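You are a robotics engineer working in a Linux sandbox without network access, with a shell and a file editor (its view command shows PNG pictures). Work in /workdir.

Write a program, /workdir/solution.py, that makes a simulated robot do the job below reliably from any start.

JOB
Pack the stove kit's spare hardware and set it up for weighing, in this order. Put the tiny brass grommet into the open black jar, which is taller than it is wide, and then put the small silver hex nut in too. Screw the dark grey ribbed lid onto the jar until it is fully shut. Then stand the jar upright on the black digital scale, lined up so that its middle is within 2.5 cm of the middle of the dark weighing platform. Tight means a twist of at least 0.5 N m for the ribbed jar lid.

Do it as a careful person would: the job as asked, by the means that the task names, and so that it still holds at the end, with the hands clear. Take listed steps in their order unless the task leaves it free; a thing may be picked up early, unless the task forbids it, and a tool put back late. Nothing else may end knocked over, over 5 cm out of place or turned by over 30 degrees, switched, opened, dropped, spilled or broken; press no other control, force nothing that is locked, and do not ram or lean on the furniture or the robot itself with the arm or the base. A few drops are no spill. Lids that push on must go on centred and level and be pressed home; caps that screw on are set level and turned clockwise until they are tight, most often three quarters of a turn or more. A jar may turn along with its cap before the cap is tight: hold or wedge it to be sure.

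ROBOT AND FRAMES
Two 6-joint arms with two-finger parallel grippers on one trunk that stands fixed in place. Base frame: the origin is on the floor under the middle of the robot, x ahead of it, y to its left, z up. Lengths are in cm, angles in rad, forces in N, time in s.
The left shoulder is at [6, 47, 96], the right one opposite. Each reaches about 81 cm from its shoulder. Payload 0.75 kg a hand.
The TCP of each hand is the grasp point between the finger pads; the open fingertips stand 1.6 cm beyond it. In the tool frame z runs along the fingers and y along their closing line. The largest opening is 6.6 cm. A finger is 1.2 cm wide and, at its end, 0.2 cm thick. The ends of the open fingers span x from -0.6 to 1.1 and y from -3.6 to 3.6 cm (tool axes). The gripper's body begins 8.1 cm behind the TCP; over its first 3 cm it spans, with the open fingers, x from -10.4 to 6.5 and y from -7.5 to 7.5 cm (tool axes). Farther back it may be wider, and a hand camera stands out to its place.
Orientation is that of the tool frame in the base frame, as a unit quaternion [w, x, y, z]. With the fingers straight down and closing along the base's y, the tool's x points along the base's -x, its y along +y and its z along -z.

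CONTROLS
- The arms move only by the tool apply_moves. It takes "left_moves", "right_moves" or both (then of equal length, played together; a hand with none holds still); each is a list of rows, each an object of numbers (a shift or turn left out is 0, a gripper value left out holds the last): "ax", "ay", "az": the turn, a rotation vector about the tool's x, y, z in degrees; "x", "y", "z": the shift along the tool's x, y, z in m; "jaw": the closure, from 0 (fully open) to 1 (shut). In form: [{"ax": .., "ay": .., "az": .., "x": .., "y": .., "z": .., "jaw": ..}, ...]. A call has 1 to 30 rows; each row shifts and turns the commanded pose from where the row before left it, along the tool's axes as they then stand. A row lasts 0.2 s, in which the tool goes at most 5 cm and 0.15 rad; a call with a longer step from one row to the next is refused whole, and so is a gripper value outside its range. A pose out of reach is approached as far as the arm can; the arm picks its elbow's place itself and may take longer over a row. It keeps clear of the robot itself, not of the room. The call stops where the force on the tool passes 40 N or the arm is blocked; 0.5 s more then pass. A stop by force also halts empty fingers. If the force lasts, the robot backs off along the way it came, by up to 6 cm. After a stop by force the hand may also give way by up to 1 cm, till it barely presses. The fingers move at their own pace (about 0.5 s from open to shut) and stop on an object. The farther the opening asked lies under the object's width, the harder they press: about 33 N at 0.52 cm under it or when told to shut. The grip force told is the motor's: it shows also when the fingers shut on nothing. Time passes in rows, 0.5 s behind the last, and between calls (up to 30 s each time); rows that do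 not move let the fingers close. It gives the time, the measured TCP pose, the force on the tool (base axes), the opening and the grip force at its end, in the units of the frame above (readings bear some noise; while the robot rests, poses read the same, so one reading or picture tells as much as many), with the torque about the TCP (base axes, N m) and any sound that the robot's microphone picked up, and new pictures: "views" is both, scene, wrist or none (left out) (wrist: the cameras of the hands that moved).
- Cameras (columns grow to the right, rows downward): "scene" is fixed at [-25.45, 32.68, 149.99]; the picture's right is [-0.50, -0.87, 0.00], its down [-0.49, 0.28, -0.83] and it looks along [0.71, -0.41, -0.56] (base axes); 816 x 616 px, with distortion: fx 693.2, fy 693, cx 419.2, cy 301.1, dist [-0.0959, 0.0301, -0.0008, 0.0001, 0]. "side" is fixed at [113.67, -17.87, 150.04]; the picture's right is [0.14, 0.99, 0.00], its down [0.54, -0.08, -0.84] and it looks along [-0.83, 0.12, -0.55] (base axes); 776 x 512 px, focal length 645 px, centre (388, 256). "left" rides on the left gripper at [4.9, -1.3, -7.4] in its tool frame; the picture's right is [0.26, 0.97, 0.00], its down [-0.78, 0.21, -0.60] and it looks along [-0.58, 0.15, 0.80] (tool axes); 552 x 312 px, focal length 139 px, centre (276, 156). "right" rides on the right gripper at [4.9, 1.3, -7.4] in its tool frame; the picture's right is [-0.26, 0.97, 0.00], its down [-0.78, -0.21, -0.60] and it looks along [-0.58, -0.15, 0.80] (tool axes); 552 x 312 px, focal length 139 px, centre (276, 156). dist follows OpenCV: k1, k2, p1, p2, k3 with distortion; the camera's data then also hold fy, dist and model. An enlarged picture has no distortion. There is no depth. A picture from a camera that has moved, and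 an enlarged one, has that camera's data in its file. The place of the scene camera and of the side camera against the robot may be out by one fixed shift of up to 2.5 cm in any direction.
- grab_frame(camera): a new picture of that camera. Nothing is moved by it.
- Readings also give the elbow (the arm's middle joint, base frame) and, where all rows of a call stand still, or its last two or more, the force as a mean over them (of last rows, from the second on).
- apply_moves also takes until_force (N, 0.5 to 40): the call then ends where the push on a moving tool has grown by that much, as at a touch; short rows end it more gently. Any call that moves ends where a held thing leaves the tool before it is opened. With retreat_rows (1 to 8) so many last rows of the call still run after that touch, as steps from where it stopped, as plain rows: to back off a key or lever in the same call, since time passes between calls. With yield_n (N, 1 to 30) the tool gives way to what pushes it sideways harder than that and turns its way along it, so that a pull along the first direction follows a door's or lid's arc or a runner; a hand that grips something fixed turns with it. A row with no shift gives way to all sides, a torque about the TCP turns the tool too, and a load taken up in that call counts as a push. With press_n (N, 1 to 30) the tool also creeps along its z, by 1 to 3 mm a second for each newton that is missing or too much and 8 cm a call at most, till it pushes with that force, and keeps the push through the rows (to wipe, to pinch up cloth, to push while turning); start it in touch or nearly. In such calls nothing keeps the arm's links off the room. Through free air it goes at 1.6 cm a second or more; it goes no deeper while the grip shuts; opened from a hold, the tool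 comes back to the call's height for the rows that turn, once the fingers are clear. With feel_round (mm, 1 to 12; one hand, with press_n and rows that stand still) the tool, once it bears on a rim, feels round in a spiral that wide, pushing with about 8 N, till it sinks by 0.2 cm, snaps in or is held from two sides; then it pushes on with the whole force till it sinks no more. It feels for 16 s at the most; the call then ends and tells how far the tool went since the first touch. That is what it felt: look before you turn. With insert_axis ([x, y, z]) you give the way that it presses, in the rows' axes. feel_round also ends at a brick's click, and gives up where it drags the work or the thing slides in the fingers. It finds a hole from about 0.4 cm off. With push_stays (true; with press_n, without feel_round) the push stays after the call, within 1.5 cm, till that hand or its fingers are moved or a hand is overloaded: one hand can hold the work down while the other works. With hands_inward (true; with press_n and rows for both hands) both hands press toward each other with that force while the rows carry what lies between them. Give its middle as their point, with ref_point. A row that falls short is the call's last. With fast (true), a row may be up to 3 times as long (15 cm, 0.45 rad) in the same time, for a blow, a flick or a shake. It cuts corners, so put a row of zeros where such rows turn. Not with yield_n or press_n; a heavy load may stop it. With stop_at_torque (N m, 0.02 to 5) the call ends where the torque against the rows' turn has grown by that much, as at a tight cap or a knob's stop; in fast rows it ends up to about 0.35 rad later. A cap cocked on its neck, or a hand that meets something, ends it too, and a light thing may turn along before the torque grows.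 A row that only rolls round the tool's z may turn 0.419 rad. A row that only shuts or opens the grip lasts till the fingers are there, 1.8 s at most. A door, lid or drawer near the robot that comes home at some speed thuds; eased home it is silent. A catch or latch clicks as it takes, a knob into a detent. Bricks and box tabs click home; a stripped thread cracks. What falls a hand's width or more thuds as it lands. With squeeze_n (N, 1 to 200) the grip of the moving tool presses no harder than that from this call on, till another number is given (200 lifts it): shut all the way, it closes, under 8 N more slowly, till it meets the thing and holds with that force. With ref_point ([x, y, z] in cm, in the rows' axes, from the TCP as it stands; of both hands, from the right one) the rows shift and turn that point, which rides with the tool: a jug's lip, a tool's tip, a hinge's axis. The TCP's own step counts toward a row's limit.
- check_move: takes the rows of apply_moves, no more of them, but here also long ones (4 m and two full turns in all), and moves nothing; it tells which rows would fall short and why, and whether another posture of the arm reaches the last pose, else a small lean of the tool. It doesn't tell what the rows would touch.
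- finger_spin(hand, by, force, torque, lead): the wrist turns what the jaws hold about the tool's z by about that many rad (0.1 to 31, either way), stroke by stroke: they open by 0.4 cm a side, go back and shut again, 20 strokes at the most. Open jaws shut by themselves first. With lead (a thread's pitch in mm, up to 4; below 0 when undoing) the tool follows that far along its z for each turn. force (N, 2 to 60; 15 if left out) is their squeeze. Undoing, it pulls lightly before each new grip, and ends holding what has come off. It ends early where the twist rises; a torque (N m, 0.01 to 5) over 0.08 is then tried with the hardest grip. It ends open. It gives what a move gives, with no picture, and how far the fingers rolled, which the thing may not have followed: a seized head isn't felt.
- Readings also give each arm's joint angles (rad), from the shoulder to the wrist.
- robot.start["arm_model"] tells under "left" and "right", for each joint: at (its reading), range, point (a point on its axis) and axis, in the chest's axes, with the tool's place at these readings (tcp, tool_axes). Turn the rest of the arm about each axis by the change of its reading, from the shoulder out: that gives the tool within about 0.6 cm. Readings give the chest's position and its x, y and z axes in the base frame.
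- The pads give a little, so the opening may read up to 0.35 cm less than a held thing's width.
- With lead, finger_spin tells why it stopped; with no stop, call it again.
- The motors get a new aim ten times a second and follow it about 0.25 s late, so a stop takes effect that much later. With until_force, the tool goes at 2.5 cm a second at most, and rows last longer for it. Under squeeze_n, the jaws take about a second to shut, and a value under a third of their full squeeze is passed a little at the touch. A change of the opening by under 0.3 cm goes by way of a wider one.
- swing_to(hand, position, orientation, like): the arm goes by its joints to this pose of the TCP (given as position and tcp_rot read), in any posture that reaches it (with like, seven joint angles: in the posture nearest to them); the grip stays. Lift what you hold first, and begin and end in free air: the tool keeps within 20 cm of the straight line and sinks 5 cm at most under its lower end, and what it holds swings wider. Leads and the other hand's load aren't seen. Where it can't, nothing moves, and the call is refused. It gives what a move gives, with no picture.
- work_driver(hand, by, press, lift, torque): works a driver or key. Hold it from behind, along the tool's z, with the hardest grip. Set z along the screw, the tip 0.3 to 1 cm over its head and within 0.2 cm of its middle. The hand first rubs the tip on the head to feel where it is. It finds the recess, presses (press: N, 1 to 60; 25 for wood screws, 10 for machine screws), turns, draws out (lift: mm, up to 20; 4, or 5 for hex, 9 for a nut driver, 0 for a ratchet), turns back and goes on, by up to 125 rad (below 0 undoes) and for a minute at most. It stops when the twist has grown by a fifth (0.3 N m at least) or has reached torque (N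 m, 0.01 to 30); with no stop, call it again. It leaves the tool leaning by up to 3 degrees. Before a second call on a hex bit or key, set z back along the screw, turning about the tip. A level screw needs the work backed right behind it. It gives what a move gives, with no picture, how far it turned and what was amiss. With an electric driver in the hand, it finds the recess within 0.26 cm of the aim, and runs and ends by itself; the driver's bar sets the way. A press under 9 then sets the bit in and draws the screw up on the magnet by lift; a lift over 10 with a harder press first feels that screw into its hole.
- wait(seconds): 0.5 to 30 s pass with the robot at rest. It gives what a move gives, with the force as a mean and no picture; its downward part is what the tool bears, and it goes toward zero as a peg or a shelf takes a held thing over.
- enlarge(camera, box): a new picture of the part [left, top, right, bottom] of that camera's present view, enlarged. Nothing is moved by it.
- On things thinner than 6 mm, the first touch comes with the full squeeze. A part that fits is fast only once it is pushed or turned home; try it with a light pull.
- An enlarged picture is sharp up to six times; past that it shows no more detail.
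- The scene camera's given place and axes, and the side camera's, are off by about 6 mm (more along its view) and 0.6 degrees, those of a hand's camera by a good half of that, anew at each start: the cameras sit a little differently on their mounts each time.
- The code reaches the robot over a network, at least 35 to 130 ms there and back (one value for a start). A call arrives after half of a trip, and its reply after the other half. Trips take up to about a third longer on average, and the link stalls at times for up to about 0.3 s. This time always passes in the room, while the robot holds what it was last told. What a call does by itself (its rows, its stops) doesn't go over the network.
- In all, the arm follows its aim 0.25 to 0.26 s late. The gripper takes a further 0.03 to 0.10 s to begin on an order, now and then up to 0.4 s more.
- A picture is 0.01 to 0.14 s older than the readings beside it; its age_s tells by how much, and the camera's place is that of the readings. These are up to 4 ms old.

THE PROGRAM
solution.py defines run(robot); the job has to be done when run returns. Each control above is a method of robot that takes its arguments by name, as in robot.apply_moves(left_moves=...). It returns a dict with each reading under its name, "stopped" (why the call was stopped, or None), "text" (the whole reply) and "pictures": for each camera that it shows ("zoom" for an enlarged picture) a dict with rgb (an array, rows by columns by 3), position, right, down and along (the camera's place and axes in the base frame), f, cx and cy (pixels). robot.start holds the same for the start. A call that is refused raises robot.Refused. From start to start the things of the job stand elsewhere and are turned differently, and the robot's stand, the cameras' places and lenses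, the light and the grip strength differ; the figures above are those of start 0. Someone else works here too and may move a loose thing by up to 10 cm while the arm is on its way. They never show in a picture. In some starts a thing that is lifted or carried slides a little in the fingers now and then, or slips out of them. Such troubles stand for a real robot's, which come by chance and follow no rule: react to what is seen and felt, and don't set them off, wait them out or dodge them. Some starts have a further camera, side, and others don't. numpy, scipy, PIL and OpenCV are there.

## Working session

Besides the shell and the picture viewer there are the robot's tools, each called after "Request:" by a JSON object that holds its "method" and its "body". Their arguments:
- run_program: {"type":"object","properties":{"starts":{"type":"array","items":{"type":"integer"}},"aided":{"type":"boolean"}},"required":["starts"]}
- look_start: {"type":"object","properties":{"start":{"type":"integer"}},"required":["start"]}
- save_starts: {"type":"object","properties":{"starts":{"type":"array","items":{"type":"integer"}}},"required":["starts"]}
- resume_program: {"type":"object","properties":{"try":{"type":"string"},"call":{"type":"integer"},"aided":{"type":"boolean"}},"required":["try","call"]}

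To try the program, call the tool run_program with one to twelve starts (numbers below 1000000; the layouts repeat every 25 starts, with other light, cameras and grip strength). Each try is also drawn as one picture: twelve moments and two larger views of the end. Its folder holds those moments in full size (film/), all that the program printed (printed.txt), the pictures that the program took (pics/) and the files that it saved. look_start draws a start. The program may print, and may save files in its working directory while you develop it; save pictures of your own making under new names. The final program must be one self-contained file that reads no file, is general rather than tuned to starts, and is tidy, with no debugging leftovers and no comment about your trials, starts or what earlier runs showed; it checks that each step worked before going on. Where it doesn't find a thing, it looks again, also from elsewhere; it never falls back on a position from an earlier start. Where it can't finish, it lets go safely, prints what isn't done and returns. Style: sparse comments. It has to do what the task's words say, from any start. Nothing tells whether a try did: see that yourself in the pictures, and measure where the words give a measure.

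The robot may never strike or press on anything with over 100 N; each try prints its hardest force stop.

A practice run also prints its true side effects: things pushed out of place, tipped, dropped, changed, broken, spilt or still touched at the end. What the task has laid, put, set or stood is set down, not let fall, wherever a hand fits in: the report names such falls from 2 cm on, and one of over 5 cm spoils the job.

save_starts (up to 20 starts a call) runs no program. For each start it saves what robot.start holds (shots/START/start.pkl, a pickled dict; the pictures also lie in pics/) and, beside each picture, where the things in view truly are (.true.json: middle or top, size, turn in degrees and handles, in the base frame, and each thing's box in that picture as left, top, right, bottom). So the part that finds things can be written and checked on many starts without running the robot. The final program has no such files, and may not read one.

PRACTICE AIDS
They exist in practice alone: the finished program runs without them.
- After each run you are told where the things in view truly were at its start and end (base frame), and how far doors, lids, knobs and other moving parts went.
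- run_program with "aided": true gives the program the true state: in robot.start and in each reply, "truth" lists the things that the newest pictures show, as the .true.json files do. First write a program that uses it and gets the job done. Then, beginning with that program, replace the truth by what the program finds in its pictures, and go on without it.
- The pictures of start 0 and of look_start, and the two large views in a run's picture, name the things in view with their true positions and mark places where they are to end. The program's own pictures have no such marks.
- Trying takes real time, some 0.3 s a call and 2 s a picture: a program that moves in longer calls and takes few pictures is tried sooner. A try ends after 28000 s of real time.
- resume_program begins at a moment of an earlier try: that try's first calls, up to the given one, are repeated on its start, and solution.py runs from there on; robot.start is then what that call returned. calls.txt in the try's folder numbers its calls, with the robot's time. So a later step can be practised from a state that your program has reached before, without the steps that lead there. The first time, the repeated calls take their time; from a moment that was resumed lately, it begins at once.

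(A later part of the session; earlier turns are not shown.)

```bash
cd /workdir && cat src/d_see.py src/e_job.py
```

```text
def rings(*levels):
    angles = np.linspace(0, 2 * np.pi, 48, endpoint=False)
    return np.array([(radius * np.cos(a), radius * np.sin(a), z) for radius, z in levels for a in angles])


def wooden(light, red, yellow):
    return ramp(abs(red), 0.22, 0.12) * ramp(abs(yellow), 0.2, 0.1) * ramp(light, -1.2, -0.8)


def pale(light, red, yellow):
    return ramp(red, -0.12, -0.22) * ramp(light, 0.1, 0.3) * ramp(yellow, 0.2, 0.1)


def brassy(light, red, yellow):
    return ramp(yellow, 0.1, 0.3) * ramp(red, -0.3, -0.2)


def silvery(light, red, yellow):
    return ramp(red, -0.1, -0.2) * ramp(light, -0.2, 0.2) * ramp(yellow, 0.15, 0.05)


def grey(light, red, yellow):
    return ramp(red, -0.15, -0.25) * ramp(abs(light + 0.3), 0.8, 0.6)


def slate(light, red, yellow):
    return ramp(red, -0.12, -0.22) * ramp(light, 0.25, 0) * ramp(yellow, 0.15, 0.05)


def black(light, red, yellow):
    return ramp(light, -0.7, -1.1)


def pitch_black(light, red, yellow):
    return ramp(light, -1.0, -1.4)


def map_place(index, z):
    return np.r_[MAP_CORNER + np.array(index) * MAP_CELL, z]


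def map_offsets(reach):
    half = int(reach / MAP_CELL)
    return np.mgrid[-half:half + 1, -half:half + 1] * MAP_CELL


def mapped(shot, shades, hidden, z):
    """Maps of some shades and of what is seen at all, and the shot's pixels per cm."""
    tints = shot.tints()
    image = np.dstack([shade(*tints) for shade in shades] + [np.ones_like(tints[0])]) * ~hidden[..., None]
    return shot.flat(image.astype(np.float32), MAP_CORNER, MAP_SIZE, MAP_CELL, z)


def averaged(maps, region):
    """Each shade's mean over a region round every place, and the share of the region that is seen."""
    *sums, seen = cv2.filter2D(maps, -1, region / region.sum()).transpose(2, 0, 1)
    return [total / np.maximum(seen, 0.05) for total in sums] + [seen]


class Thing:
    """A round thing that stands on the bench: its shape, its look, its grip and where it was last seen."""

    def __init__(self, name, profile, shade, mix, grip, traced=None):
        self.name, self.shade, self.mix, self.grip = name, shade, mix, grip
        self.cloud, self.traced = rings(*profile), rings(*(traced or profile))
        self.radius, self.height = np.max(profile, 0)
        # It is carried this high over what it passes, since it may slide down in the fingers.
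        self.leeway = max(1.2, 0.8 * (self.height - grip.height))
        self.least_score = 0.15 if shade is brassy else 0.35
        self.p, self.missed = None, 0

    def ground(self, *tints):
        return np.maximum(wooden(*tints), pale(*tints) * (self.shade is brassy))

    def evidence(self, shot, bench):
        """For each place on the bench: how much the shot looks like the thing there, and how well it is seen."""
        hidden = shot.fingers()
        if self.shade is not black:
            across = int(shot.K[0, 0] / 14)
            hidden |= cv2.morphologyEx(np.uint8(shot.tints()[0] < -1.2), cv2.MORPH_OPEN, np.ones((across, across))) > 0
        distance = np.hypot(*map_offsets(self.radius + 1.3))
        disc, ring = distance < 0.85 * self.radius, abs(distance - self.radius - 0.8) < 0.35
        top, detail = mapped(shot, (self.shade, self.ground), hidden, bench + self.height)
        inside, _, seen = averaged(top, disc)
        around, ground, _ = averaged(top, ring)
        if self.shade is black:
            inside = np.minimum(inside, averaged(mapped(shot, [black], hidden, bench + self.height / 2)[0], disc)[0])
            around = around / 2
        usual = 0.4 if self.height > 2 * self.radius else 0.8 if self.radius > 1 else 0.95
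        score = np.maximum(inside - around, 0) * ramp(ground, usual - 0.45, usual)
        return score, ramp(seen, 0.6, 0.9) * ramp(detail * min(self.radius, 1), 1.2, 5)

    def candidates(self, shots, bench):
        """The likeliest places, each with its score, best first."""
        scores, weights = np.array([self.evidence(shot, bench) for shot in shots]).transpose(1, 0, 2, 3)
        fused, found = (scores * weights).sum(0) / (weights.sum(0) + 0.15), []
        fused[int((FURTHEST - MAP_CORNER[0]) / MAP_CELL):] = 0
        for _ in range(3):
            i, j = np.unravel_index(fused.argmax(), fused.shape)
            found.append((map_place((i, j), bench), float(fused[i, j])))
            cv2.circle(fused, (int(j), int(i)), int((self.radius + 1.5) / MAP_CELL), 0, -1)
        return found

    def measure(self, shot, p):
        """The place near p at which the outline fits best, and the share of it that lies on edges."""
        spread = [1, 1, 0.3 if self.radius > 2 else 0.01]
        shift, share = shot.trace(lambda v: [self.traced + p + v], self.mix, spread, 0.5, shot.fingers())
        return p + shift * [1, 1, 0], share


class Scale:
    """The scale: a slate-coloured plate with a pale display in front of its platform."""

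    HEIGHT = 1.8

    def __init__(self):
        self.p, self.yaw = None, 0.0

    @staticmethod
    def outside(along, across):
        return np.maximum(abs(along + 2.85) - 8.15, abs(across) - 5.75)

    def find(self, shots, bench):
        """Finds the middle of the platform and the way from the display to it."""
        views = [mapped(shot, (slate, pale), shot.fingers(), bench + self.HEIGHT) for shot in shots]
        total = sum(maps * ramp(detail, 1, 6)[..., None] ** 2 for maps, detail in views)
        maps = (total / np.maximum(total[..., 2:], 0.05)).astype(np.float32)
        x, y = map_offsets(15)

        def fit(yaw):
            along, across = x * np.cos(yaw) + y * np.sin(yaw), abs(y * np.cos(yaw) - x * np.sin(yaw))
            body = self.outside(along, across)
            display = np.maximum(abs(along + 7.95) - 1.2, across - 2.5)
            plate, _, seen = averaged(maps, (body < 0) & (display > 0.3))
            _, lit, shown = averaged(maps, display < 0)
            score = np.maximum(plate - averaged(maps, abs(body - 0.9) < 0.6)[0], 0) * ramp(seen, 0.2, 0.4)
            score *= (lit - averaged(maps, abs(display - 0.4) < 0.3)[1]) * ramp(shown, 0.5, 0.8)
            return score.max(), yaw, np.unravel_index(score.argmax(), score.shape)

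        yaw = max(map(fit, np.arange(-np.pi, np.pi, 0.2)))[1]
        score, yaw, index = max(map(fit, yaw + np.linspace(-0.15, 0.15, 11)))
        if score > 0.25:
            self.p, self.yaw = map_place(index, bench + self.HEIGHT), yaw
        return score > 0.25

    def offsets(self):
        """Each place's distance from the platform's middle, along the scale and across it."""
        places = np.indices(MAP_SIZE).transpose(1, 2, 0) * MAP_CELL + MAP_CORNER
        return ((places - self.p[:2]) @ rot(UP * self.yaw)[:2, :2]).transpose(2, 0, 1)

    def is_clear(self, shot, load):
        """Tells whether no bare bench is seen, past a held load, where the platform should be."""
        maps, _ = mapped(shot, [wooden], shot.fingers() | shot.cover([load], 3), self.p[2])
        wood, seen = averaged(maps, np.hypot(*map_offsets(1)) < 0.9)
        platform = (abs(self.offsets()).max(0) < 4.2) & (seen > 0.6)
        return platform.sum() > 100 and wood[platform].max() < 0.6

    def place_of(self, shot, jar):
        """Where the closed jar stands upright on the scale, or None."""
        distance, hidden = np.hypot(*map_offsets(4)), shot.fingers()
        disc, ring = distance < jar.radius - 0.1, abs(distance - jar.radius - 0.5) < 0.4
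        foot, top = (mapped(shot, [shade], hidden, self.p[2] + z)[0] for shade, z in ((pitch_black, 0), (grey, jar.height)))
        score = (averaged(foot, disc)[0] - averaged(foot, ring)[0] / 2) * averaged(top, disc)[0]
        score *= self.outside(*self.offsets()) < 0
        return map_place(np.unravel_index(score.argmax(), score.shape), self.p[2]) if score.max() > 0.45 else None


# The fingertips' height over a thing's foot, their opening before the grip, the squeeze and the held width.
Grip = namedtuple("Grip", "height opening squeeze width")


def the_things():
    wide = (5.1, 5.9)
    return (Thing("grommet", [(0.67, 0), (0.65, 0.3), (0.4, 0.7)], brassy, (0, -0.8, 1.3), Grip(-0.3, 3.2, 8, (0.5, 1.5))),
            Thing("nut", [(0.9, 0), (0.9, 0.8)], silvery, (0, 0, -1), Grip(-0.3, 3.2, 8, (0.6, 2.0)), [(0.85, 0.8)]),
            Thing("lid", [(2.8, 0), (2.8, 1.7)], grey, (1, 0, -0.4), Grip(0.6, OPEN, 200, wide)),
            Thing("jar", [(2.8, 0.2), (2.78, 5.6), (2.49, 7.6)], black, (1, 0, 0), Grip(4, OPEN, 200, wide)),
            Thing("closed jar", [(2.8, 0), (2.8, 8)], grey, (1, 0, -0.4), Grip(4, OPEN, 200, wide)))


def hand_points(opening):
    """Points on the fingers, and on the rail, camera and body of a hand, in the tool frame."""
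    steps = np.linspace(0, 1, 4)[:, None, None]
    fingers = [(piece[:4] + steps * (piece[4:] - piece[:4])).reshape(-1, 3) for piece in finger_pieces(opening)]
    boxes = [((-3, 2.5), (-7.5, 7.5), (-10.3, -7.3)), ((4.4, 6.8), (-2.7, 2.7), (-9.1, -6.7)),
             ((-10.4, -3), (-2.1, 2.1), (-16, -10))]
    body = [np.stack(np.meshgrid(*(np.linspace(*span, 5) for span in box)), -1).reshape(-1, 3) for box in boxes]
    return np.vstack(fingers), np.vstack(body)


class Load:
    """A held thing: where it came from, and how it sits in the tool frame."""

    def __init__(self, arm, thing):
        p, R = arm.pose
        self.arm, self.thing, self.origin, self.level = arm, thing, thing.p, thing.p[2]
        self.middle = R.T @ (thing.p + thing.height / 2 * UP - p) * [1, 0, 1]
        self.axes = R.T @ rot(UP * arm.bearing(thing.p))

    def pose(self, place):
        """The hand's pose that has the thing upright with its foot at a place."""
        R = rot(UP * self.arm.bearing(place)) @ self.axes.T
        return place + self.thing.height / 2 * UP - R @ self.middle, R

    def foot(self, p, R):
        return p + R @ self.middle - self.thing.height / 2 * UP

    def cloud(self, shot, v=(0, 0, 0, 0)):
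        body = (self.thing.cloud - self.thing.height / 2 * UP) @ (rot([0, v[3], 0]) @ self.axes).T
        return shot.carried(self.middle + v[:3] + body)

    def remeasure(self, shot):
        """Finds how the thing now sits between the fingers."""
        v, share = shot.trace(lambda v: [self.cloud(shot, v)], self.thing.mix, [0.3, 0.1, 0.3, 0.15], 0.8, shot.fingers())
        if share > 0.5:
            self.middle, self.axes = self.middle + v[:3], rot([0, v[3], 0]) @ self.axes
        return share > 0.5


class Hands:
    """Looking at, picking up and setting down the things on the bench."""

    # x, y, height over the bench, outward tilt and roll of the left hand; the right one mirrors them.
    VIEWS = [(38, 32, 24, 0.1, 0), (43, 16, 24, 0.25, 0), (50, 10, 19, 0.6, 0), (35, 3, 18, 0.15, 0),
             (32, 12, 16, 0, 1.7), (32, 24, 22, 0, 2.8), (28, 26, 14, -0.15, 0.3), (34, 20, 16, 0, -1.7)]
    TRAVEL, REACH = 13.0, 58.2

    def __init__(self, robot):
        self.link = Link(robot)
        self.arms = [Arm(self.link, "left"), Arm(self.link, "right")]
        self.bench, self.shots, self.loose = BENCH_GUESS, [], []

    def other(self, arm):
        return self.arms[1 - self.arms.index(arm)]

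    def nearest(self, p):
        return min(self.arms, key=lambda arm: arm.distance(p))

    def shot(self, arm):
        return Shot(arm, self.link.call("grab_frame", camera=arm.name)["pictures"][arm.name])

    def close_up(self, shot, cloud, margin):
        size = np.array(shot.rgb.shape[1::-1])
        pixels = shot.pixels(cloud)
        low, high = pixels.min(0), pixels.max(0)
        span = size * np.clip(margin * ((high - low) / size).max(), 1 / 6, 1)
        corner = np.clip((low + high - span) / 2, 0, size - span)
        box = [int(v) for v in np.r_[corner, corner + span]]
        return Shot(shot.arm, self.link.call("enlarge", camera=shot.arm.name, box=box)["pictures"]["zoom"])

    def in_reach(self, arm, p, R):
        """The pose with its fingers swung outward as far as its reach needs."""
        for _ in range(30):
            if arm.stretch(p, R) <= self.REACH:
                break
            R = rot(np.cross(heading(arm.bearing(p)), UP) * 0.03) @ R
        return p, R

    def rise(self, arm):
        p, R = arm.goal
        if p[2] < self.bench + self.TRAVEL - 0.5:
            arm.move(self.in_reach(arm, np.r_[p[:2], self.bench + self.TRAVEL], R), free=False)

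    def park(self, arm):
        p = np.array([26, 36 * arm.side, self.bench + 24])
        if np.linalg.norm(arm.goal[0] - p) > 3:
            self.rise(arm)
            arm.move((p, facing(arm.bearing(p))))

    def travel(self, arm, p, R):
        """Goes to a pose over the tops of the things."""
        self.park(self.other(arm))
        if gap(arm.goal[0], p) > 2.5:
            self.rise(arm)
            arm.move(self.in_reach(arm, np.r_[p[:2], max(p[2], self.bench + self.TRAVEL)], R), (p, R))
        else:
            arm.move((p, R), pace=1.5, free=False)

    def view(self, arm, x, y, height, tilt, roll):
        p = np.array([x, y * (1 if arm.side > 0 else -0.8), self.bench + height])
        self.park(self.other(arm))
        self.rise(arm)
        arm.move((p, facing(arm.bearing(p) + roll * arm.side, tilt, arm.bearing(p))))

    def calibrate(self):
        calibration = Calibration(self.arms)
        for arm in self.arms:
            arm.fix, arm.expected = np.zeros((2, len(Arm.SPREAD)))
            arm.resume()
            arm.jaws(OPEN)
        for arm in self.arms:
            tips = []
            for index, view in enumerate(self.VIEWS):
                self.view(arm, *view)
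                shot = self.shot(arm)
                calibration.shots.append(shot)
                if index in (0, 3, 6, 7):
                    tips.append(self.close_up(shot, shot.carried(np.vstack(finger_pieces(OPEN)[:2])), 1.5))
            if not calibration.fingertips(tips):
                raise Trouble("the fingertips weren't seen")
        for shot in calibration.shots:
            shot.place()
        if not calibration.fit():
            raise Trouble("the pictures of the bench don't agree")
        self.bench, self.shots = calibration.z, calibration.shots

    def spot(self, arm, thing, within=14):
        """Looks for a thing from where the hand is and measures its place; notes big things that were moved."""
        shot = self.shot(arm)
        for other in self.loose:
            if other is not thing and other.radius > 2:
                p, score = other.candidates([shot], self.bench)[0]
                if score > 0.6 and 1.5 < gap(p, other.p) < 14:
                    other.p = p
        for p, score in thing.candidates([shot], self.bench):
            if score > thing.least_score and gap(p, thing.p) < within:
                p, share = thing.measure(self.close_up(shot, thing.cloud + p, 1.8), p)
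                if share > 0.55:
                    thing.p = p
                    return True
        return False

    def confirm(self, arm, thing):
        """Makes sure at the last moment that a thing hasn't been moved."""
        p, share = thing.measure(self.close_up(self.shot(arm), thing.cloud + thing.p, 1.6), thing.p)
        if share < 0.4 or gap(p, thing.p) > 0.6:
            raise Trouble(f"the {thing.name} isn't under the hand")

    def search(self, thing):
        """Looks for a thing from further back, and then all over the bench."""
        first = self.nearest(thing.p)
        first = self.other(first) if self.other(first).load else first
        R = facing(first.bearing(thing.p))
        self.travel(first, *self.in_reach(first, thing.p + 6 * R[:, 0] + 19 * UP, R))
        if self.spot(first, thing):
            return True
        for arm in (first, self.other(first)):
            for view in self.VIEWS:
                self.view(arm, *view)
                if self.spot(arm, thing, np.inf):
                    return True
        return False

    def hover(self, arm, thing, plan):
        """Measures a thing from a planned pose above it, and follows it if it has been moved."""
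        start = thing.p
        for _ in range(4):
            before = thing.p
            self.travel(arm, *self.in_reach(arm, *plan()))
            if not self.spot(arm, thing):
                if not self.search(thing):
                    raise Lost(f"the {thing.name} wasn't found")
            elif gap(before, thing.p) < 1.2:
                return
            if arm.distance(thing.p) > max(arm.distance(start) + 2, 53):
                break
        raise Trouble(f"the {thing.name} isn't where it was")

    def grip_pose(self, place, R, height, across=TIP[0]):
        """The pose that has the fingertips round an upright axis at place, their lowest edge at this height."""
        p = place - R @ [across, 0, TIP[2]]
        p[2] = place[2] + height - (finger_pieces(0)[0] @ R.T)[:, 2].min()
        return p, R

    def room(self, thing, points):
        """The least distance of some points from the other things on the bench."""
        return min((np.maximum(np.linalg.norm((points - other.p)[:, :2], axis=1) - other.radius,
                               points[:, 2] - self.bench - other.height).min()
                    for other in self.loose if other is not thing), default=np.inf)

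    def clearance(self, thing, p, R):
        fingers, body = (p + points @ R.T for points in hand_points(thing.grip.opening))
        return min(body[:, 2].min() - self.bench, self.room(thing, np.vstack([fingers, body])))

    def in_sight(self, arm, thing, p, R):
        return self.room(thing, np.linspace(p + R @ arm.mount[0], thing.p + thing.height * UP, 20)) > 0.6

    def lean_for(self, arm, place, height, roll=0.0):
        """The hand's orientation with the least tilt about its closing line that reaches a place, or None."""
        for tilt in np.arange(0, 1, 0.02) * np.sign(np.cos(roll)):
            R = facing(arm.bearing(place) + roll, tilt)
            if arm.stretch(*self.grip_pose(place, R, height)) <= self.REACH:
                return R
        return None

    def plan_grip(self, arm, thing):
        """The orientation for a grip from above that keeps the hand and its view clearest of the other things."""
        plans, favoured = [], (0, 0, 1.2, -1.2)[thing.missed % 4]
        for roll in np.arange(-2.4, 2.41, 0.2):
            R = self.lean_for(arm, thing.p, thing.grip.height + 1.5, roll)
            if R is not None:
                pose = self.grip_pose(thing.p, R, thing.grip.height)
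                clear = min(self.clearance(thing, *pose), 1.5) + 0.5 * self.in_sight(arm, thing, *pose)
                plans.append((clear - 0.2 * abs(roll - favoured) + 3 * (-R[2, 2] - 1), R))
        if not plans:
            raise Trouble(f"the {thing.name} is out of reach")
        return max(plans, key=lambda plan: plan[0])[1]

    def poise(self, arm, thing, R):
        """Brings the fingertips just over a thing; gives the pose for gripping it."""
        grip = thing.grip
        across = np.clip(TIP[0] - 0.9 * R[2, 0], -0.1, 0.8) if thing.radius < 2 else 0.1
        p, R = self.grip_pose(thing.p, R, grip.height, across)
        arm.jaws(grip.opening)
        above = self.in_reach(arm, p + (thing.height - grip.height + 0.7) * UP, R)
        arm.move(self.in_reach(arm, np.r_[p[:2], arm.goal[0][2]], R), above, pace=2)
        arm.settle(0.12)
        return p, R

    def take(self, arm, thing, p, R):
        arm.move((p, R), pace=0.8, free=False)
        lag = -arm.miss()[0][2]
        if lag > 0.55 - min(thing.grip.height, 0):
            raise Trouble(f"the fingers didn't get down beside the {thing.name}")
        if thing.radius > 2:
            arm.settle(0.15, 3)
        elif lag > 0.2:
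            # Small parts are pinched with the fingertips on the bench, but not pressing on it.
            p = p + (lag - 0.15) * UP
            arm.move((p, R), free=False)
        if not thing.grip.width[0] < arm.jaws(0, thing.grip.squeeze) < thing.grip.width[1]:
            raise Trouble(f"the {thing.name} wasn't gripped well")
        arm.load = Load(arm, thing)
        self.loose.remove(thing)
        arm.move((p + 1.2 * UP, R), pace=1, free=False)
        self.check_load(arm)

    def pick(self, arm, thing, orient=None):
        orient = orient or (lambda: self.plan_grip(arm, thing))
        arm.jaws(OPEN)
        self.hover(arm, thing, lambda: self.grip_pose(thing.p, orient(), max(9.5, thing.height + 3)))
        pose = self.poise(arm, thing, orient())
        thing.missed += 1
        if self.in_sight(arm, thing, *arm.pose):
            self.confirm(arm, thing)
        self.take(arm, thing, *pose)
        thing.missed = 0

    def check_load(self, arm):
        if not arm.holding:
            raise Trouble(f"the {arm.load.thing.name} has slipped")

    def let_go(self, arm, opening):
        """Opens the fingers and counts what they held as standing under them."""
        load, arm.load = arm.load, None
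        if load:
            load.thing.p = np.r_[load.foot(*arm.pose)[:2], self.bench]
            self.loose.append(load.thing)
        arm.jaws(opening)

    def carry(self, arm, place):
        """Carries the load low over the bench to a place."""
        load = arm.load
        foot = load.foot(*arm.goal)
        path = np.linspace(foot, place, 30)
        tops = [self.bench + other.height for other in self.loose
                if min(gap(other.p, point) for point in path) < other.radius + load.thing.radius + 3]
        load.level = max(load.level, place[2], *tops)
        z = max(load.level + load.thing.leeway, foot[2])
        arm.move(*(self.in_reach(arm, *load.pose(np.r_[end[:2], z])) for end in (foot, place)), pace=2)
        self.check_load(arm)

    def lower(self, arm, place, start, firm=0.3):
        """Lowers the load at a place till it bears on something; gives its height over the place there."""
        least = 0.3
        for height in np.arange(start, -1.3, -0.3):
            arm.move(arm.load.pose(place + height * UP), pace=0.5, free=False)
            self.check_load(arm)
            lag = -arm.miss()[0][2]
            if lag > least + (0.3 if height + lag < 0.7 else firm):
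                break
            least = min(least, lag)
        return height + lag

    def set_down(self, arm, place):
        """Stands the load at a place, lets go and draws the fingers up off it."""
        thing = arm.load.thing
        p, R = arm.load.pose(place)
        arm.move((p + (thing.leeway - 0.4) * UP, R), pace=1.2, free=False)
        arm.settle(0.2, 3)
        self.lower(arm, place, thing.leeway - 0.8, 0.7)
        self.let_go(arm, thing.grip.opening)
        arm.move(self.in_reach(arm, p + (thing.height - thing.grip.height + 1.5) * UP, R), pace=1.2, free=False)

    def free_place(self, thing, suits):
        """The nearest place that suits, on bare wood and well clear of the other things."""
        bare = np.max([mapped(shot, [wooden], shot.fingers(), self.bench)[0][..., 0] for shot in self.shots], 0)
        disc = np.hypot(*map_offsets(6)) < thing.radius + 2.5
        share = cv2.filter2D(bare, -1, disc / disc.sum())[::3, ::3]
        places = sorted((map_place(3 * index, self.bench) for index in np.argwhere(share > 0.95)),
                        key=lambda p: gap(p, thing.p))
        for p in places:
            if suits(p) and all(gap(p, other.p) > thing.radius + other.radius + 3.5
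                                for other in self.loose if other is not thing):
                return p
        raise Trouble(f"there is no free place for the {thing.name}")

    def bring(self, thing, beyond):
        """Moves a thing, if it has to be, to where beyond(place) isn't over zero."""
        if beyond(thing.p) > 0:
            arm = self.nearest(thing.p)
            place = self.free_place(thing, lambda p: beyond(p) < -2.5 and arm.distance(p) < max(arm.distance(thing.p), 54))
            self.pick(arm, thing)
            self.carry(arm, place)
            self.set_down(arm, place)

    def recover(self):
        """Puts back what a hand still holds, and takes the hands up out of the way."""
        for arm in self.arms:
            if arm.holding:
                self.carry(arm, arm.load.origin)
                self.set_down(arm, arm.load.origin)
            elif arm.load or arm.width < 1:
                self.let_go(arm, arm.opening + 0.6 if arm.opening < 3 else OPEN)
            self.rise(arm)
```

```bash
cd /workdir && cat src/f_run.py; cat dev.py; cat stub.py; cat seg.py; cat t_rel.py
```

```text
class Job(Hands):
    """The steps of the job."""

    # Heights over the bench of the lid's lower edge as it rests on the thread, and of the turning fingertips.
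    SEAT, TURNING = 6.4, 7.1
    # Twists in N m beyond the wrist's friction: the one aimed at, and the one that will do if the jar slips first.
    TIGHT, TIGHT_ENOUGH = 0.7, 0.6

    def __init__(self, robot):
        super().__init__(robot)
        self.grommet, self.nut, self.lid, self.jar, self.closed = the_things()
        self.scale, self.turned, self.holder = Scale(), 0.0, None

    def survey(self):
        self.calibrate()
        self.loose = [self.grommet, self.nut, self.lid, self.jar]
        for thing in self.loose:
            thing.p = thing.candidates(self.shots, self.bench)[0][0]
        if not self.scale.find(self.shots, self.bench):
            raise Trouble("the scale wasn't found")

    def over_jar(self, arm, distance, roll=0.0):
        """Measures the jar with the camera looking into its mouth, the fingertips beside it."""
        def plan():
            for tilt in np.arange(0, 0.6, 0.03):
                R = facing(arm.bearing(self.jar.p) + roll, tilt, arm.bearing(self.jar.p))
                p = self.jar.p + self.jar.height * UP - R @ [4.6, 0, distance]
                if arm.stretch(p, R) <= self.REACH:
                    break
            return p, R

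        self.hover(arm, self.jar, plan)

    def into_jar(self, arm):
        """Takes a held part down into the jar's mouth, as far as the fingers fit, and lets it go there."""
        jar, part = self.jar, arm.load.thing
        self.over_jar(arm, 5)
        self.check_load(arm)
        p, R = self.grip_pose(jar.p, self.lean_for(arm, jar.p, jar.height + 0.8), jar.height + 0.8)
        arm.move(self.in_reach(arm, p + 1.5 * UP, R), (p, R), pace=2)
        arm.settle(0.1)
        self.confirm(arm, jar)
        self.check_load(arm)
        arm.move((p + (3.7 - 0.9 * arm.opening) * R[:, 2], R), pace=0.7, free=False)
        if arm.miss()[0][2] < -0.8:
            raise Trouble("the fingers didn't get into the jar")
        self.confirm(arm, jar)
        self.let_go(arm, arm.opening + 0.45)
        arm.send([{}] * 3)
        if arm.jaws(0.3, 5) > 0.55:
            raise Trouble(f"the {part.name} is still between the fingers")
        arm.move(self.in_reach(arm, p - 1.5 * R[:, 2], R), pace=1, free=False)

    def put_in(self, part):
        jar = self.jar
        self.bring(jar, lambda p: self.nearest(p).distance(p) - 57)
        arm = min(self.arms, key=lambda arm: max(3 * (arm.distance(jar.p) - 57), min(arm.distance(part.p) - 63, 0)))
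        self.bring(part, lambda p: arm.distance(p) - 63)
        self.pick(arm, part)
        try:
            self.into_jar(arm)
            self.over_jar(arm, 8)
            missed = self.spot(arm, part)
        except Trouble as trouble:
            if arm.holding or gap(arm.pose[0], jar.p) > 6:
                raise
            print(f"Trouble: {trouble}.")
            self.recover()
            missed = self.search(part)
        if missed:
            raise Trouble(f"the {part.name} lies on the bench")
        self.loose.remove(part)

    def off_both_hands(self, p):
        """How far a place is from where one hand can turn the lid while the other holds the jar."""
        near, far = sorted(arm.distance(p) for arm in self.arms)
        return max(near - 53, far - 71.8)

    def lid_is_level(self, arm, yaw):
        """Measures the lid on the jar from above, with bare bench behind it, and notes its place."""
        jar, R = self.closed, facing(np.sign(yaw) * np.pi / 2)
        arm.move(*(self.in_reach(arm, *self.grip_pose(jar.p, axes, 10.3, 0)) for axes in (arm.goal[1], R)), pace=1.5)
        shot = self.close_up(self.shot(arm), jar.cloud + jar.p, 1.5)
        p, share = jar.measure(shot, jar.p)
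        if share > 0.5:
            jar.p = p
        top, face = jar.p + jar.height * UP, rings((2.78, 0))
        values, share = shot.trace(lambda v: [top + v[:3] + face @ rot([v[3], v[4], 0]).T], (1, 0, -1),
                                   [0.5, 0.5, 0.3, 0.15, 0.15], 0.4, shot.fingers())
        if share < 0.6 or np.hypot(*values[3:]) > 0.08:
            return False
        jar.p = jar.p + np.r_[values[:2], 0]
        return True

    def lower_lid(self, arm):
        """Brings the held lid level over the jar and down onto its thread; tells whether it got there."""
        jar, load = self.jar, arm.load
        self.over_jar(arm, 6, swing_and_yaw(load.axes.T)[1])
        self.check_load(arm)
        if self.off_both_hands(jar.p) > 1:
            raise Trouble("the jar has been moved away")
        shot = self.shot(arm)
        if not load.remeasure(self.close_up(shot, load.cloud(shot), 1.3)):
            raise Trouble("the lid isn't seen between the fingers")
        p, R = load.pose(jar.p + (jar.height + 0.4) * UP)
        arm.move(self.in_reach(arm, p + 3 * UP, R), self.in_reach(arm, p + UP, R), pace=1.5)
        arm.settle(0.2, 2)
        arm.move((p, R), pace=0.5)
        arm.settle(0.06)
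        return abs(self.lower(arm, jar.p + self.SEAT * UP, 1.0)) < 0.6

    def set_lid(self):
        lid, jar = self.lid, self.jar
        self.bring(jar, self.off_both_hands)
        arm = self.nearest(jar.p)
        self.bring(lid, lambda p: arm.distance(p) - 62)
        self.pick(arm, lid)
        origin = lid.p
        for _ in range(4):
            if self.lower_lid(arm):
                self.let_go(arm, OPEN)
                self.closed.p = jar.p
                if self.lid_is_level(arm, arm.bearing(jar.p)):
                    self.loose = [self.closed]
                    return
                print("Trouble: the lid doesn't sit level.")
                lid.p = self.closed.p + self.SEAT * UP
                try:
                    self.take(arm, lid, *self.poise(arm, lid, facing(arm.bearing(jar.p))))
                    arm.load.origin = origin
                finally:
                    lid.p = jar.p
        raise Trouble("the lid doesn't go onto the jar")

    def holding_pose(self, holder, place, back, height, tilt=1.257):
        R = facing(holder.bearing(place), tilt)
        return place - R @ TIP - back * heading(holder.bearing(place)) + height * UP, R

    def hold_jar(self, holder):
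        """Takes the jar from the side, low enough to leave the lid free."""
        place = self.closed.p
        start = self.holding_pose(holder, place, 12, 16, 1.53)
        holder.jaws(OPEN)
        self.holder = holder, holder.aim
        holder.swing(holder.solve(*start, np.array([holder.bearing(place) * holder.axes[0, 2], 0.1, 2.2, 0, -0.7, 0])))
        holder.move(self.holding_pose(holder, place, 6.5, 6), pace=2.5)
        holder.settle(0.2, 3)
        shot = self.close_up(self.shot(holder), self.closed.cloud + place, 1.4)
        shift, share = shot.trace(lambda v: [self.closed.cloud + place + v], self.jar.mix, [0.4] * 3, 0.9, shot.fingers())
        if share < 0.3:
            raise Trouble("the holding hand doesn't see the jar")
        place = place + shift
        holder.move(self.holding_pose(holder, place, 3.5, 4.55), pace=1.5)
        holder.settle(0.15, 4)
        holder.move(self.holding_pose(holder, place, -1.2, 4.55), pace=1.2, free=False)
        holder.settle(0.2, 2)
        if not self.closed.grip.width[0] < holder.jaws(0) < self.closed.grip.width[1]:
            raise Trouble("the jar isn't held")

    def leave_jar(self):
        """Takes the turning hand and then the holding hand off the jar."""
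        holder, parked = self.holder
        self.other(holder).jaws(OPEN)
        self.rise(self.other(holder))
        holder.jaws(OPEN)
        if np.abs(holder.joints - parked).max() > 0.2:
            p, R = holder.goal
            if p[2] < self.bench + 12:
                holder.move((p - 5.5 * heading(holder.bearing(p)) + UP, R), pace=1.5, free=False)
                holder.move(self.holding_pose(holder, np.r_[p[:2], self.bench], 10, 16, 1.53), pace=2.5)
            holder.swing(parked)
        self.holder = None

    def recover(self):
        if self.holder:
            self.leave_jar()
        super().recover()

    def turn_lid(self, arm, yaw):
        """Turns the lid clockwise in short strokes, which keep clear of the holding fingers, till it is tight."""
        own = arm.bearing(self.closed.p)
        yaw = own + np.clip(wrap(yaw - own), -2.25, 2.7)

        def pose(angle, lift):
            return self.grip_pose(self.closed.p, facing(yaw + angle), self.TURNING + lift, 0)

        way_in, drag = [pose(0.15, 1.5)], None
        for _ in range(14):
            arm.move(*way_in, pose(0.15, 0), pace=1.2)
            arm.settle(0.15, 3)
            if not self.lid.grip.width[0] < arm.jaws(0) < self.lid.grip.width[1]:
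                raise Trouble("the lid wasn't gripped for turning")
            twists = []
            for angle in np.linspace(0, -0.65, 5):
                arm.move(pose(angle, -0.3), pace=1, free=False)
                twists.append(arm.read("moment")[2] - (drag or 0))
                self.turned += 0.16
                slipping = len(twists) > 1 and 0.35 < twists[-2] > twists[-1] - 0.05
                if twists[-1] > self.TIGHT or slipping:
                    if max(twists) < self.TIGHT_ENOUGH:
                        raise Trouble("the jar slips in the holding hand")
                    return
            drag = np.clip(np.median(twists), 0, 0.2) if drag is None else drag
            arm.jaws(6.3)
            way_in = [pose(-0.65, 0.55), pose(0.15, 0.55)]
        raise Trouble("the lid turns without getting tight")

    def tighten(self):
        jar = self.closed
        arm = self.nearest(jar.p)
        self.hover(arm, jar, lambda: self.grip_pose(jar.p, facing(arm.bearing(jar.p)), 11, 0))
        self.bring(jar, self.off_both_hands)
        arm = self.nearest(jar.p)
        holder = self.other(arm)
        yaw = holder.bearing(jar.p)
        self.travel(arm, *self.in_reach(arm, *self.grip_pose(jar.p, facing(yaw), 10.3, 0)))
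        self.hold_jar(holder)
        if not self.lid_is_level(arm, yaw):
            raise Trouble("the lid isn't level on the held jar")
        self.turn_lid(arm, yaw)
        self.leave_jar()
        if not self.lid_is_level(arm, yaw) or self.turned < 2:
            raise Trouble("the lid has jammed askew")

    def look_at_scale(self):
        """Finds the scale anew; gives the place where the jar stands on it, or None."""
        scale = self.scale
        arm = self.nearest(scale.p)
        for back, height in ((11, 15), (17, 21)):
            R = facing(arm.bearing(scale.p), 0.3)
            self.travel(arm, *self.in_reach(arm, scale.p - back * heading(arm.bearing(scale.p)) + height * UP, R))
            shot = self.shot(arm)
            if scale.find([shot], self.bench):
                return scale.place_of(shot, self.closed)
        shots = []
        for arm in self.arms:
            for view in self.VIEWS[1:4]:
                self.view(arm, *view)
                shots.append(self.shot(arm))
        if not scale.find(shots, self.bench):
            raise Lost("the scale wasn't found")
        raise Trouble("the scale isn't where it was")

    def onto_scale(self, standing):
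        """Takes the jar from the bench, or from where it is standing on the scale, to the platform's middle."""
        jar, scale = self.closed, self.scale
        arm = self.nearest(scale.p)

        def orient():
            R = self.lean_for(arm, scale.p, jar.grip.height + jar.leeway - 1)
            if R is None:
                raise Trouble("the scale is out of reach")
            return rot(UP * (arm.bearing(jar.p) - arm.bearing(scale.p))) @ R

        if standing is None:
            self.bring(jar, lambda p: arm.distance(p) - max(arm.distance(scale.p), 60))
            self.pick(arm, jar, orient)
            self.carry(arm, np.r_[(scale.p - 16 * heading(scale.yaw))[:2], self.bench])
        else:
            jar.p = standing
            self.travel(arm, *self.in_reach(arm, *self.grip_pose(jar.p, orient(), jar.height + 2)))
            self.take(arm, jar, *self.poise(arm, jar, orient()))
        self.carry(arm, scale.p)
        shot = self.shot(arm)
        if not scale.is_clear(shot, arm.load.cloud(shot)):
            raise Trouble("the platform isn't under the jar")
        self.set_down(arm, scale.p)

    def weigh(self):
        for _ in range(4):
            standing = self.look_at_scale()
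            if standing is not None and gap(standing, self.scale.p) < 1.5:
                return
            self.onto_scale(standing)
        raise Trouble("the jar doesn't stay in the platform's middle")

    def stand_clear(self):
        for arm in self.arms:
            self.park(arm)


def attempt(job, step):
    """Tries a step several times, and makes the hands safe after each failure."""
    for _ in range(8):
        try:
            step()
            return True
        except FAILURES as trouble:
            print(f"Trouble: {trouble}.")
            for _ in range(3):
                try:
                    job.recover()
                    break
                except FAILURES as further:
                    print(f"Trouble: {further}.")
            if isinstance(trouble, Lost):
                break
    return False


def run(robot):
    job = Job(robot)
    steps = [("looking over the bench", job.survey),
             ("putting the grommet into the jar", lambda: job.put_in(job.grommet)),
             ("putting the nut into the jar", lambda: job.put_in(job.nut)),
             ("setting the lid on", job.set_lid),
             ("screwing the lid tight", job.tighten),
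             ("standing the jar on the scale", job.weigh)]
    while steps and attempt(job, steps[0][1]):
        steps.pop(0)
    attempt(job, job.stand_clear)
    print("Not done: " + "; ".join(name for name, _ in steps) + "." if steps else "The job is done.")
import pickle,time,sys,glob,os,numpy as np,traceback
np.set_printoptions(precision=2,suppress=True,linewidth=220)
def load(d='/workdir/src'):
    import types
    m=types.ModuleType('core');sys.modules['core']=m
    src=''.join(open(f).read() for f in sorted(glob.glob(d+'/*.py')))
    exec(compile(src,'core_all.py','exec'),m.__dict__);m.SRC=src;return m
class Spy:
    def __init__(s,robot):
        s._r=robot;s.start=robot.start;s.Refused=robot.Refused;s.log=[];s.base=0;s.out=open('out.txt','w',buffering=1);s.truth={}
    def note(s,*a): print('#',*[round(float(x),3) if isinstance(x,(float,np.floating)) else x for x in a],file=s.out)
    def __getattr__(s,n):
        def f(**k):
            try: r=getattr(s._r,n)(**k)
            except s.Refused as e: print('REFUSED',n,e,file=s.out);raise
            s.log.append(dict(n=n,k=k,r=r))
            h='left' if 'left_moves' in k or k.get('hand')=='left' else 'right'
            if 'left_position' in r:
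                ex=[l for l in r['text'].split('\n') if not l.startswith(('left_','right_','chest','time_s','stops so far','left joints','right joints'))]
                o={a:b for a,b in k.items() if 'moves' not in a and a not in('position','orientation','like','hand','squeeze_n')}
                print(s.base+len(s.log),r['time_s'],n[:5],h[0],len(k.get(h+'_moves',[])),o or '',r[h+'_position'],'F',r[h+'_ft_force'],'M',r[h+'_moment'][2],'w',r[h+'_gripper_width'],r[h+'_grip_force'],*(['!!']+ex if ex else []),file=s.out)
            elif 'truth' in r and n=='grab_frame':
                T=r['truth'];T=T.get('things',T) if isinstance(T,dict) else T
                print(s.base+len(s.log),'truth',*[(t['name'][-4:],t['centre'],t['yaw'],t['tilt']) for t in T if t['name'] in('ribbed jar lid','black parts jar','nut','brass grommet')],file=s.out)
            return r
        return f
    def save(s,**extra): pickle.dump((s.start,s.log,extra),open('log.pkl','wb'))
def checkpoint(job,name):
    spy=job.link.robot;rd=job.link.readings;job.link.robot=None;job.link.readings=None
    spy.note('CHECKPOINT',name,'call',spy.base+len(spy.log),'time',rd['time_s'])
    pickle.dump((job,spy.base+len(spy.log),rd),open('cp_%s.pkl'%name,'wb'));job.link.robot=spy;job.link.readings=rd
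def restore(spy,path):
    job,n,rd=pickle.load(open(path,'rb'));spy.base=n;job.link.robot=spy
    job.link.readings=spy.start if 'left_position' in spy.start else rd
    return job
def instrument(C,spy):
    def brief(x):
        if isinstance(x,(C.Arm,C.Thing)): return x.name
        if isinstance(x,np.ndarray): return str(x) if x.ndim==1 else 'R(yaw %.2f tilt %.2f)'%(C.swing_and_yaw(x)[1],np.linalg.norm(C.swing_and_yaw(x)[0])) if x.shape==(3,3) else ''
        if isinstance(x,(float,np.floating)): return '%.3f'%x
        if isinstance(x,(tuple,list)): return '('+' '.join(map(brief,x))+')'
        return str(x) if isinstance(x,(int,bool,str,np.bool_)) else ''
    def after(cls,name,say):
        f=getattr(cls,name)
        def g(self,*a,**k):
            r=f(self,*a,**k);say(self,a,r);return r
        setattr(cls,name,g)
    def before(cls,name):
        f=getattr(cls,name)
        def g(self,*a,**k):
            spy.note('>>',name,*map(brief,a));return f(self,*a,**k)
        setattr(cls,name,g)
    after(C.Shot,'trace',lambda s,a,r:spy.note('trace',spy.base+len(spy.log),np.array2string(r[0],precision=3),r[1]))
    after(C.Thing,'candidates',lambda s,a,r:spy.note('cand',s.name,*['%s %.2f'%(p[:2],c) for p,c in r[:2]]))
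    after(C.Scale,'find',lambda s,a,r:spy.note('scale',r,s.p,s.yaw))
    after(C.Scale,'is_clear',lambda s,a,r:spy.note('clear',r))
    after(C.Scale,'place_of',lambda s,a,r:spy.note('standing',r))
    after(C.Hands,'lower',lambda s,a,r:spy.note('lowered',r))
    after(C.Arm,'move',lambda s,a,r:spy.note('  miss',*s.miss(),'h',s.pose[0][2]-spy.job.bench,'q5',s.joints[4]))
    after(C.Arm,'settle',lambda s,a,r:spy.note('  settled',*s.miss()))
    for n in [n for n,f in vars(C.Job).items() if callable(f) and n[0]!='_' and n not in('holding_pose','off_both_hands')]+['pick','search','carry','set_down','bring','confirm','take','lower']: before(C.Job,n)
    def say(*a): print(*a);spy.note('PRINT',*a)
    C.print=say
def run(robot,resume=None,skip=0,hook=None):
    C=load();spy=Spy(robot);instrument(C,spy);t0=time.time()
    open('core_all.py','w').write(C.SRC)
    Job=C.Job;count=[0];attempt=C.attempt
    def make(robot):
        C.Job=Job;spy.job=restore(spy,resume) if resume else Job(robot);return spy.job
    C.Job=make
    def att(job,step):
        count[0]+=1
        if count[0]<=skip: return True
        ok=attempt(job,step)
        if ok and count[0]<7: checkpoint(job,str(count[0]))
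        return ok
    C.attempt=att
    if hook: hook(C,spy)
    try: C.run(spy)
    except Exception: traceback.print_exc(file=spy.out);traceback.print_exc()
    finally:
        spy.note('real',time.time()-t0);spy.save(fix=[a.fix for a in spy.job.arms],z=spy.job.bench)
import sys; sys.path.insert(0,'/workdir')
import dev
def run(robot): dev.run(robot)
"""seg.py run from to : condensed log between call numbers"""
import sys,glob,re
d=glob.glob('runs/'+sys.argv[1])[0];a,b=int(sys.argv[2]),int(sys.argv[3]);n=0;out=[]
for l in open(d+'/out.txt'):
    l=l.rstrip()
    if re.match(r'\d',l): n=int(l.split()[0])
    if not a<=n<=b or '>> bring' in l: continue
    if ' truth ' in l:
        for k in sys.argv[4:] or ('mmet','nut'): l=re.sub(r"\('%s'[^)]*\) ?"%k,'',l)
        l=l.replace("'",'').replace(', ',' ')
    m=re.match(r'(\d+) \S+ (apply|swing) (.) (\d+) .*F (\[.*?\]) M (\S+) w (\S+) (\S+)(.*)',l)
    if m: l='%s%s w%s%s'%(m.group(1),m.group(3),m.group(7),m.group(9));out.append(l);continue
    if l.startswith('#   '): out[-1:]=[(out[-1] if out else '')+' '+re.sub(r'\s+',' ',l[4:])];continue
    out.append(l)
print('\n'.join(out))
import sys,glob,re
for d in sorted(sum((glob.glob('runs/'+a) for a in sys.argv[1:]),[])):
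    L=open(d+'/out.txt').read().split('\n');st=0;vals=[];tw=[]
    for l in L:
        if l.startswith('# >> tighten'): st=1
        if st and ' truth ' in l:
            j=re.search(r"\(' jar', (\[.*?\]), (\S+), (\S+)\)",l);k=re.search(r"\(' lid', (\[.*?\]), (\S+), (\S+)\)",l)
            if j and k: vals.append((round((float(j.group(2))-float(k.group(2)))%360),round(eval(k.group(1))[2]-eval(j.group(1))[2],1)))
    if vals: print(d,vals[0],vals[-1],'turn',(vals[-1][0]-vals[0][0])%360)
```

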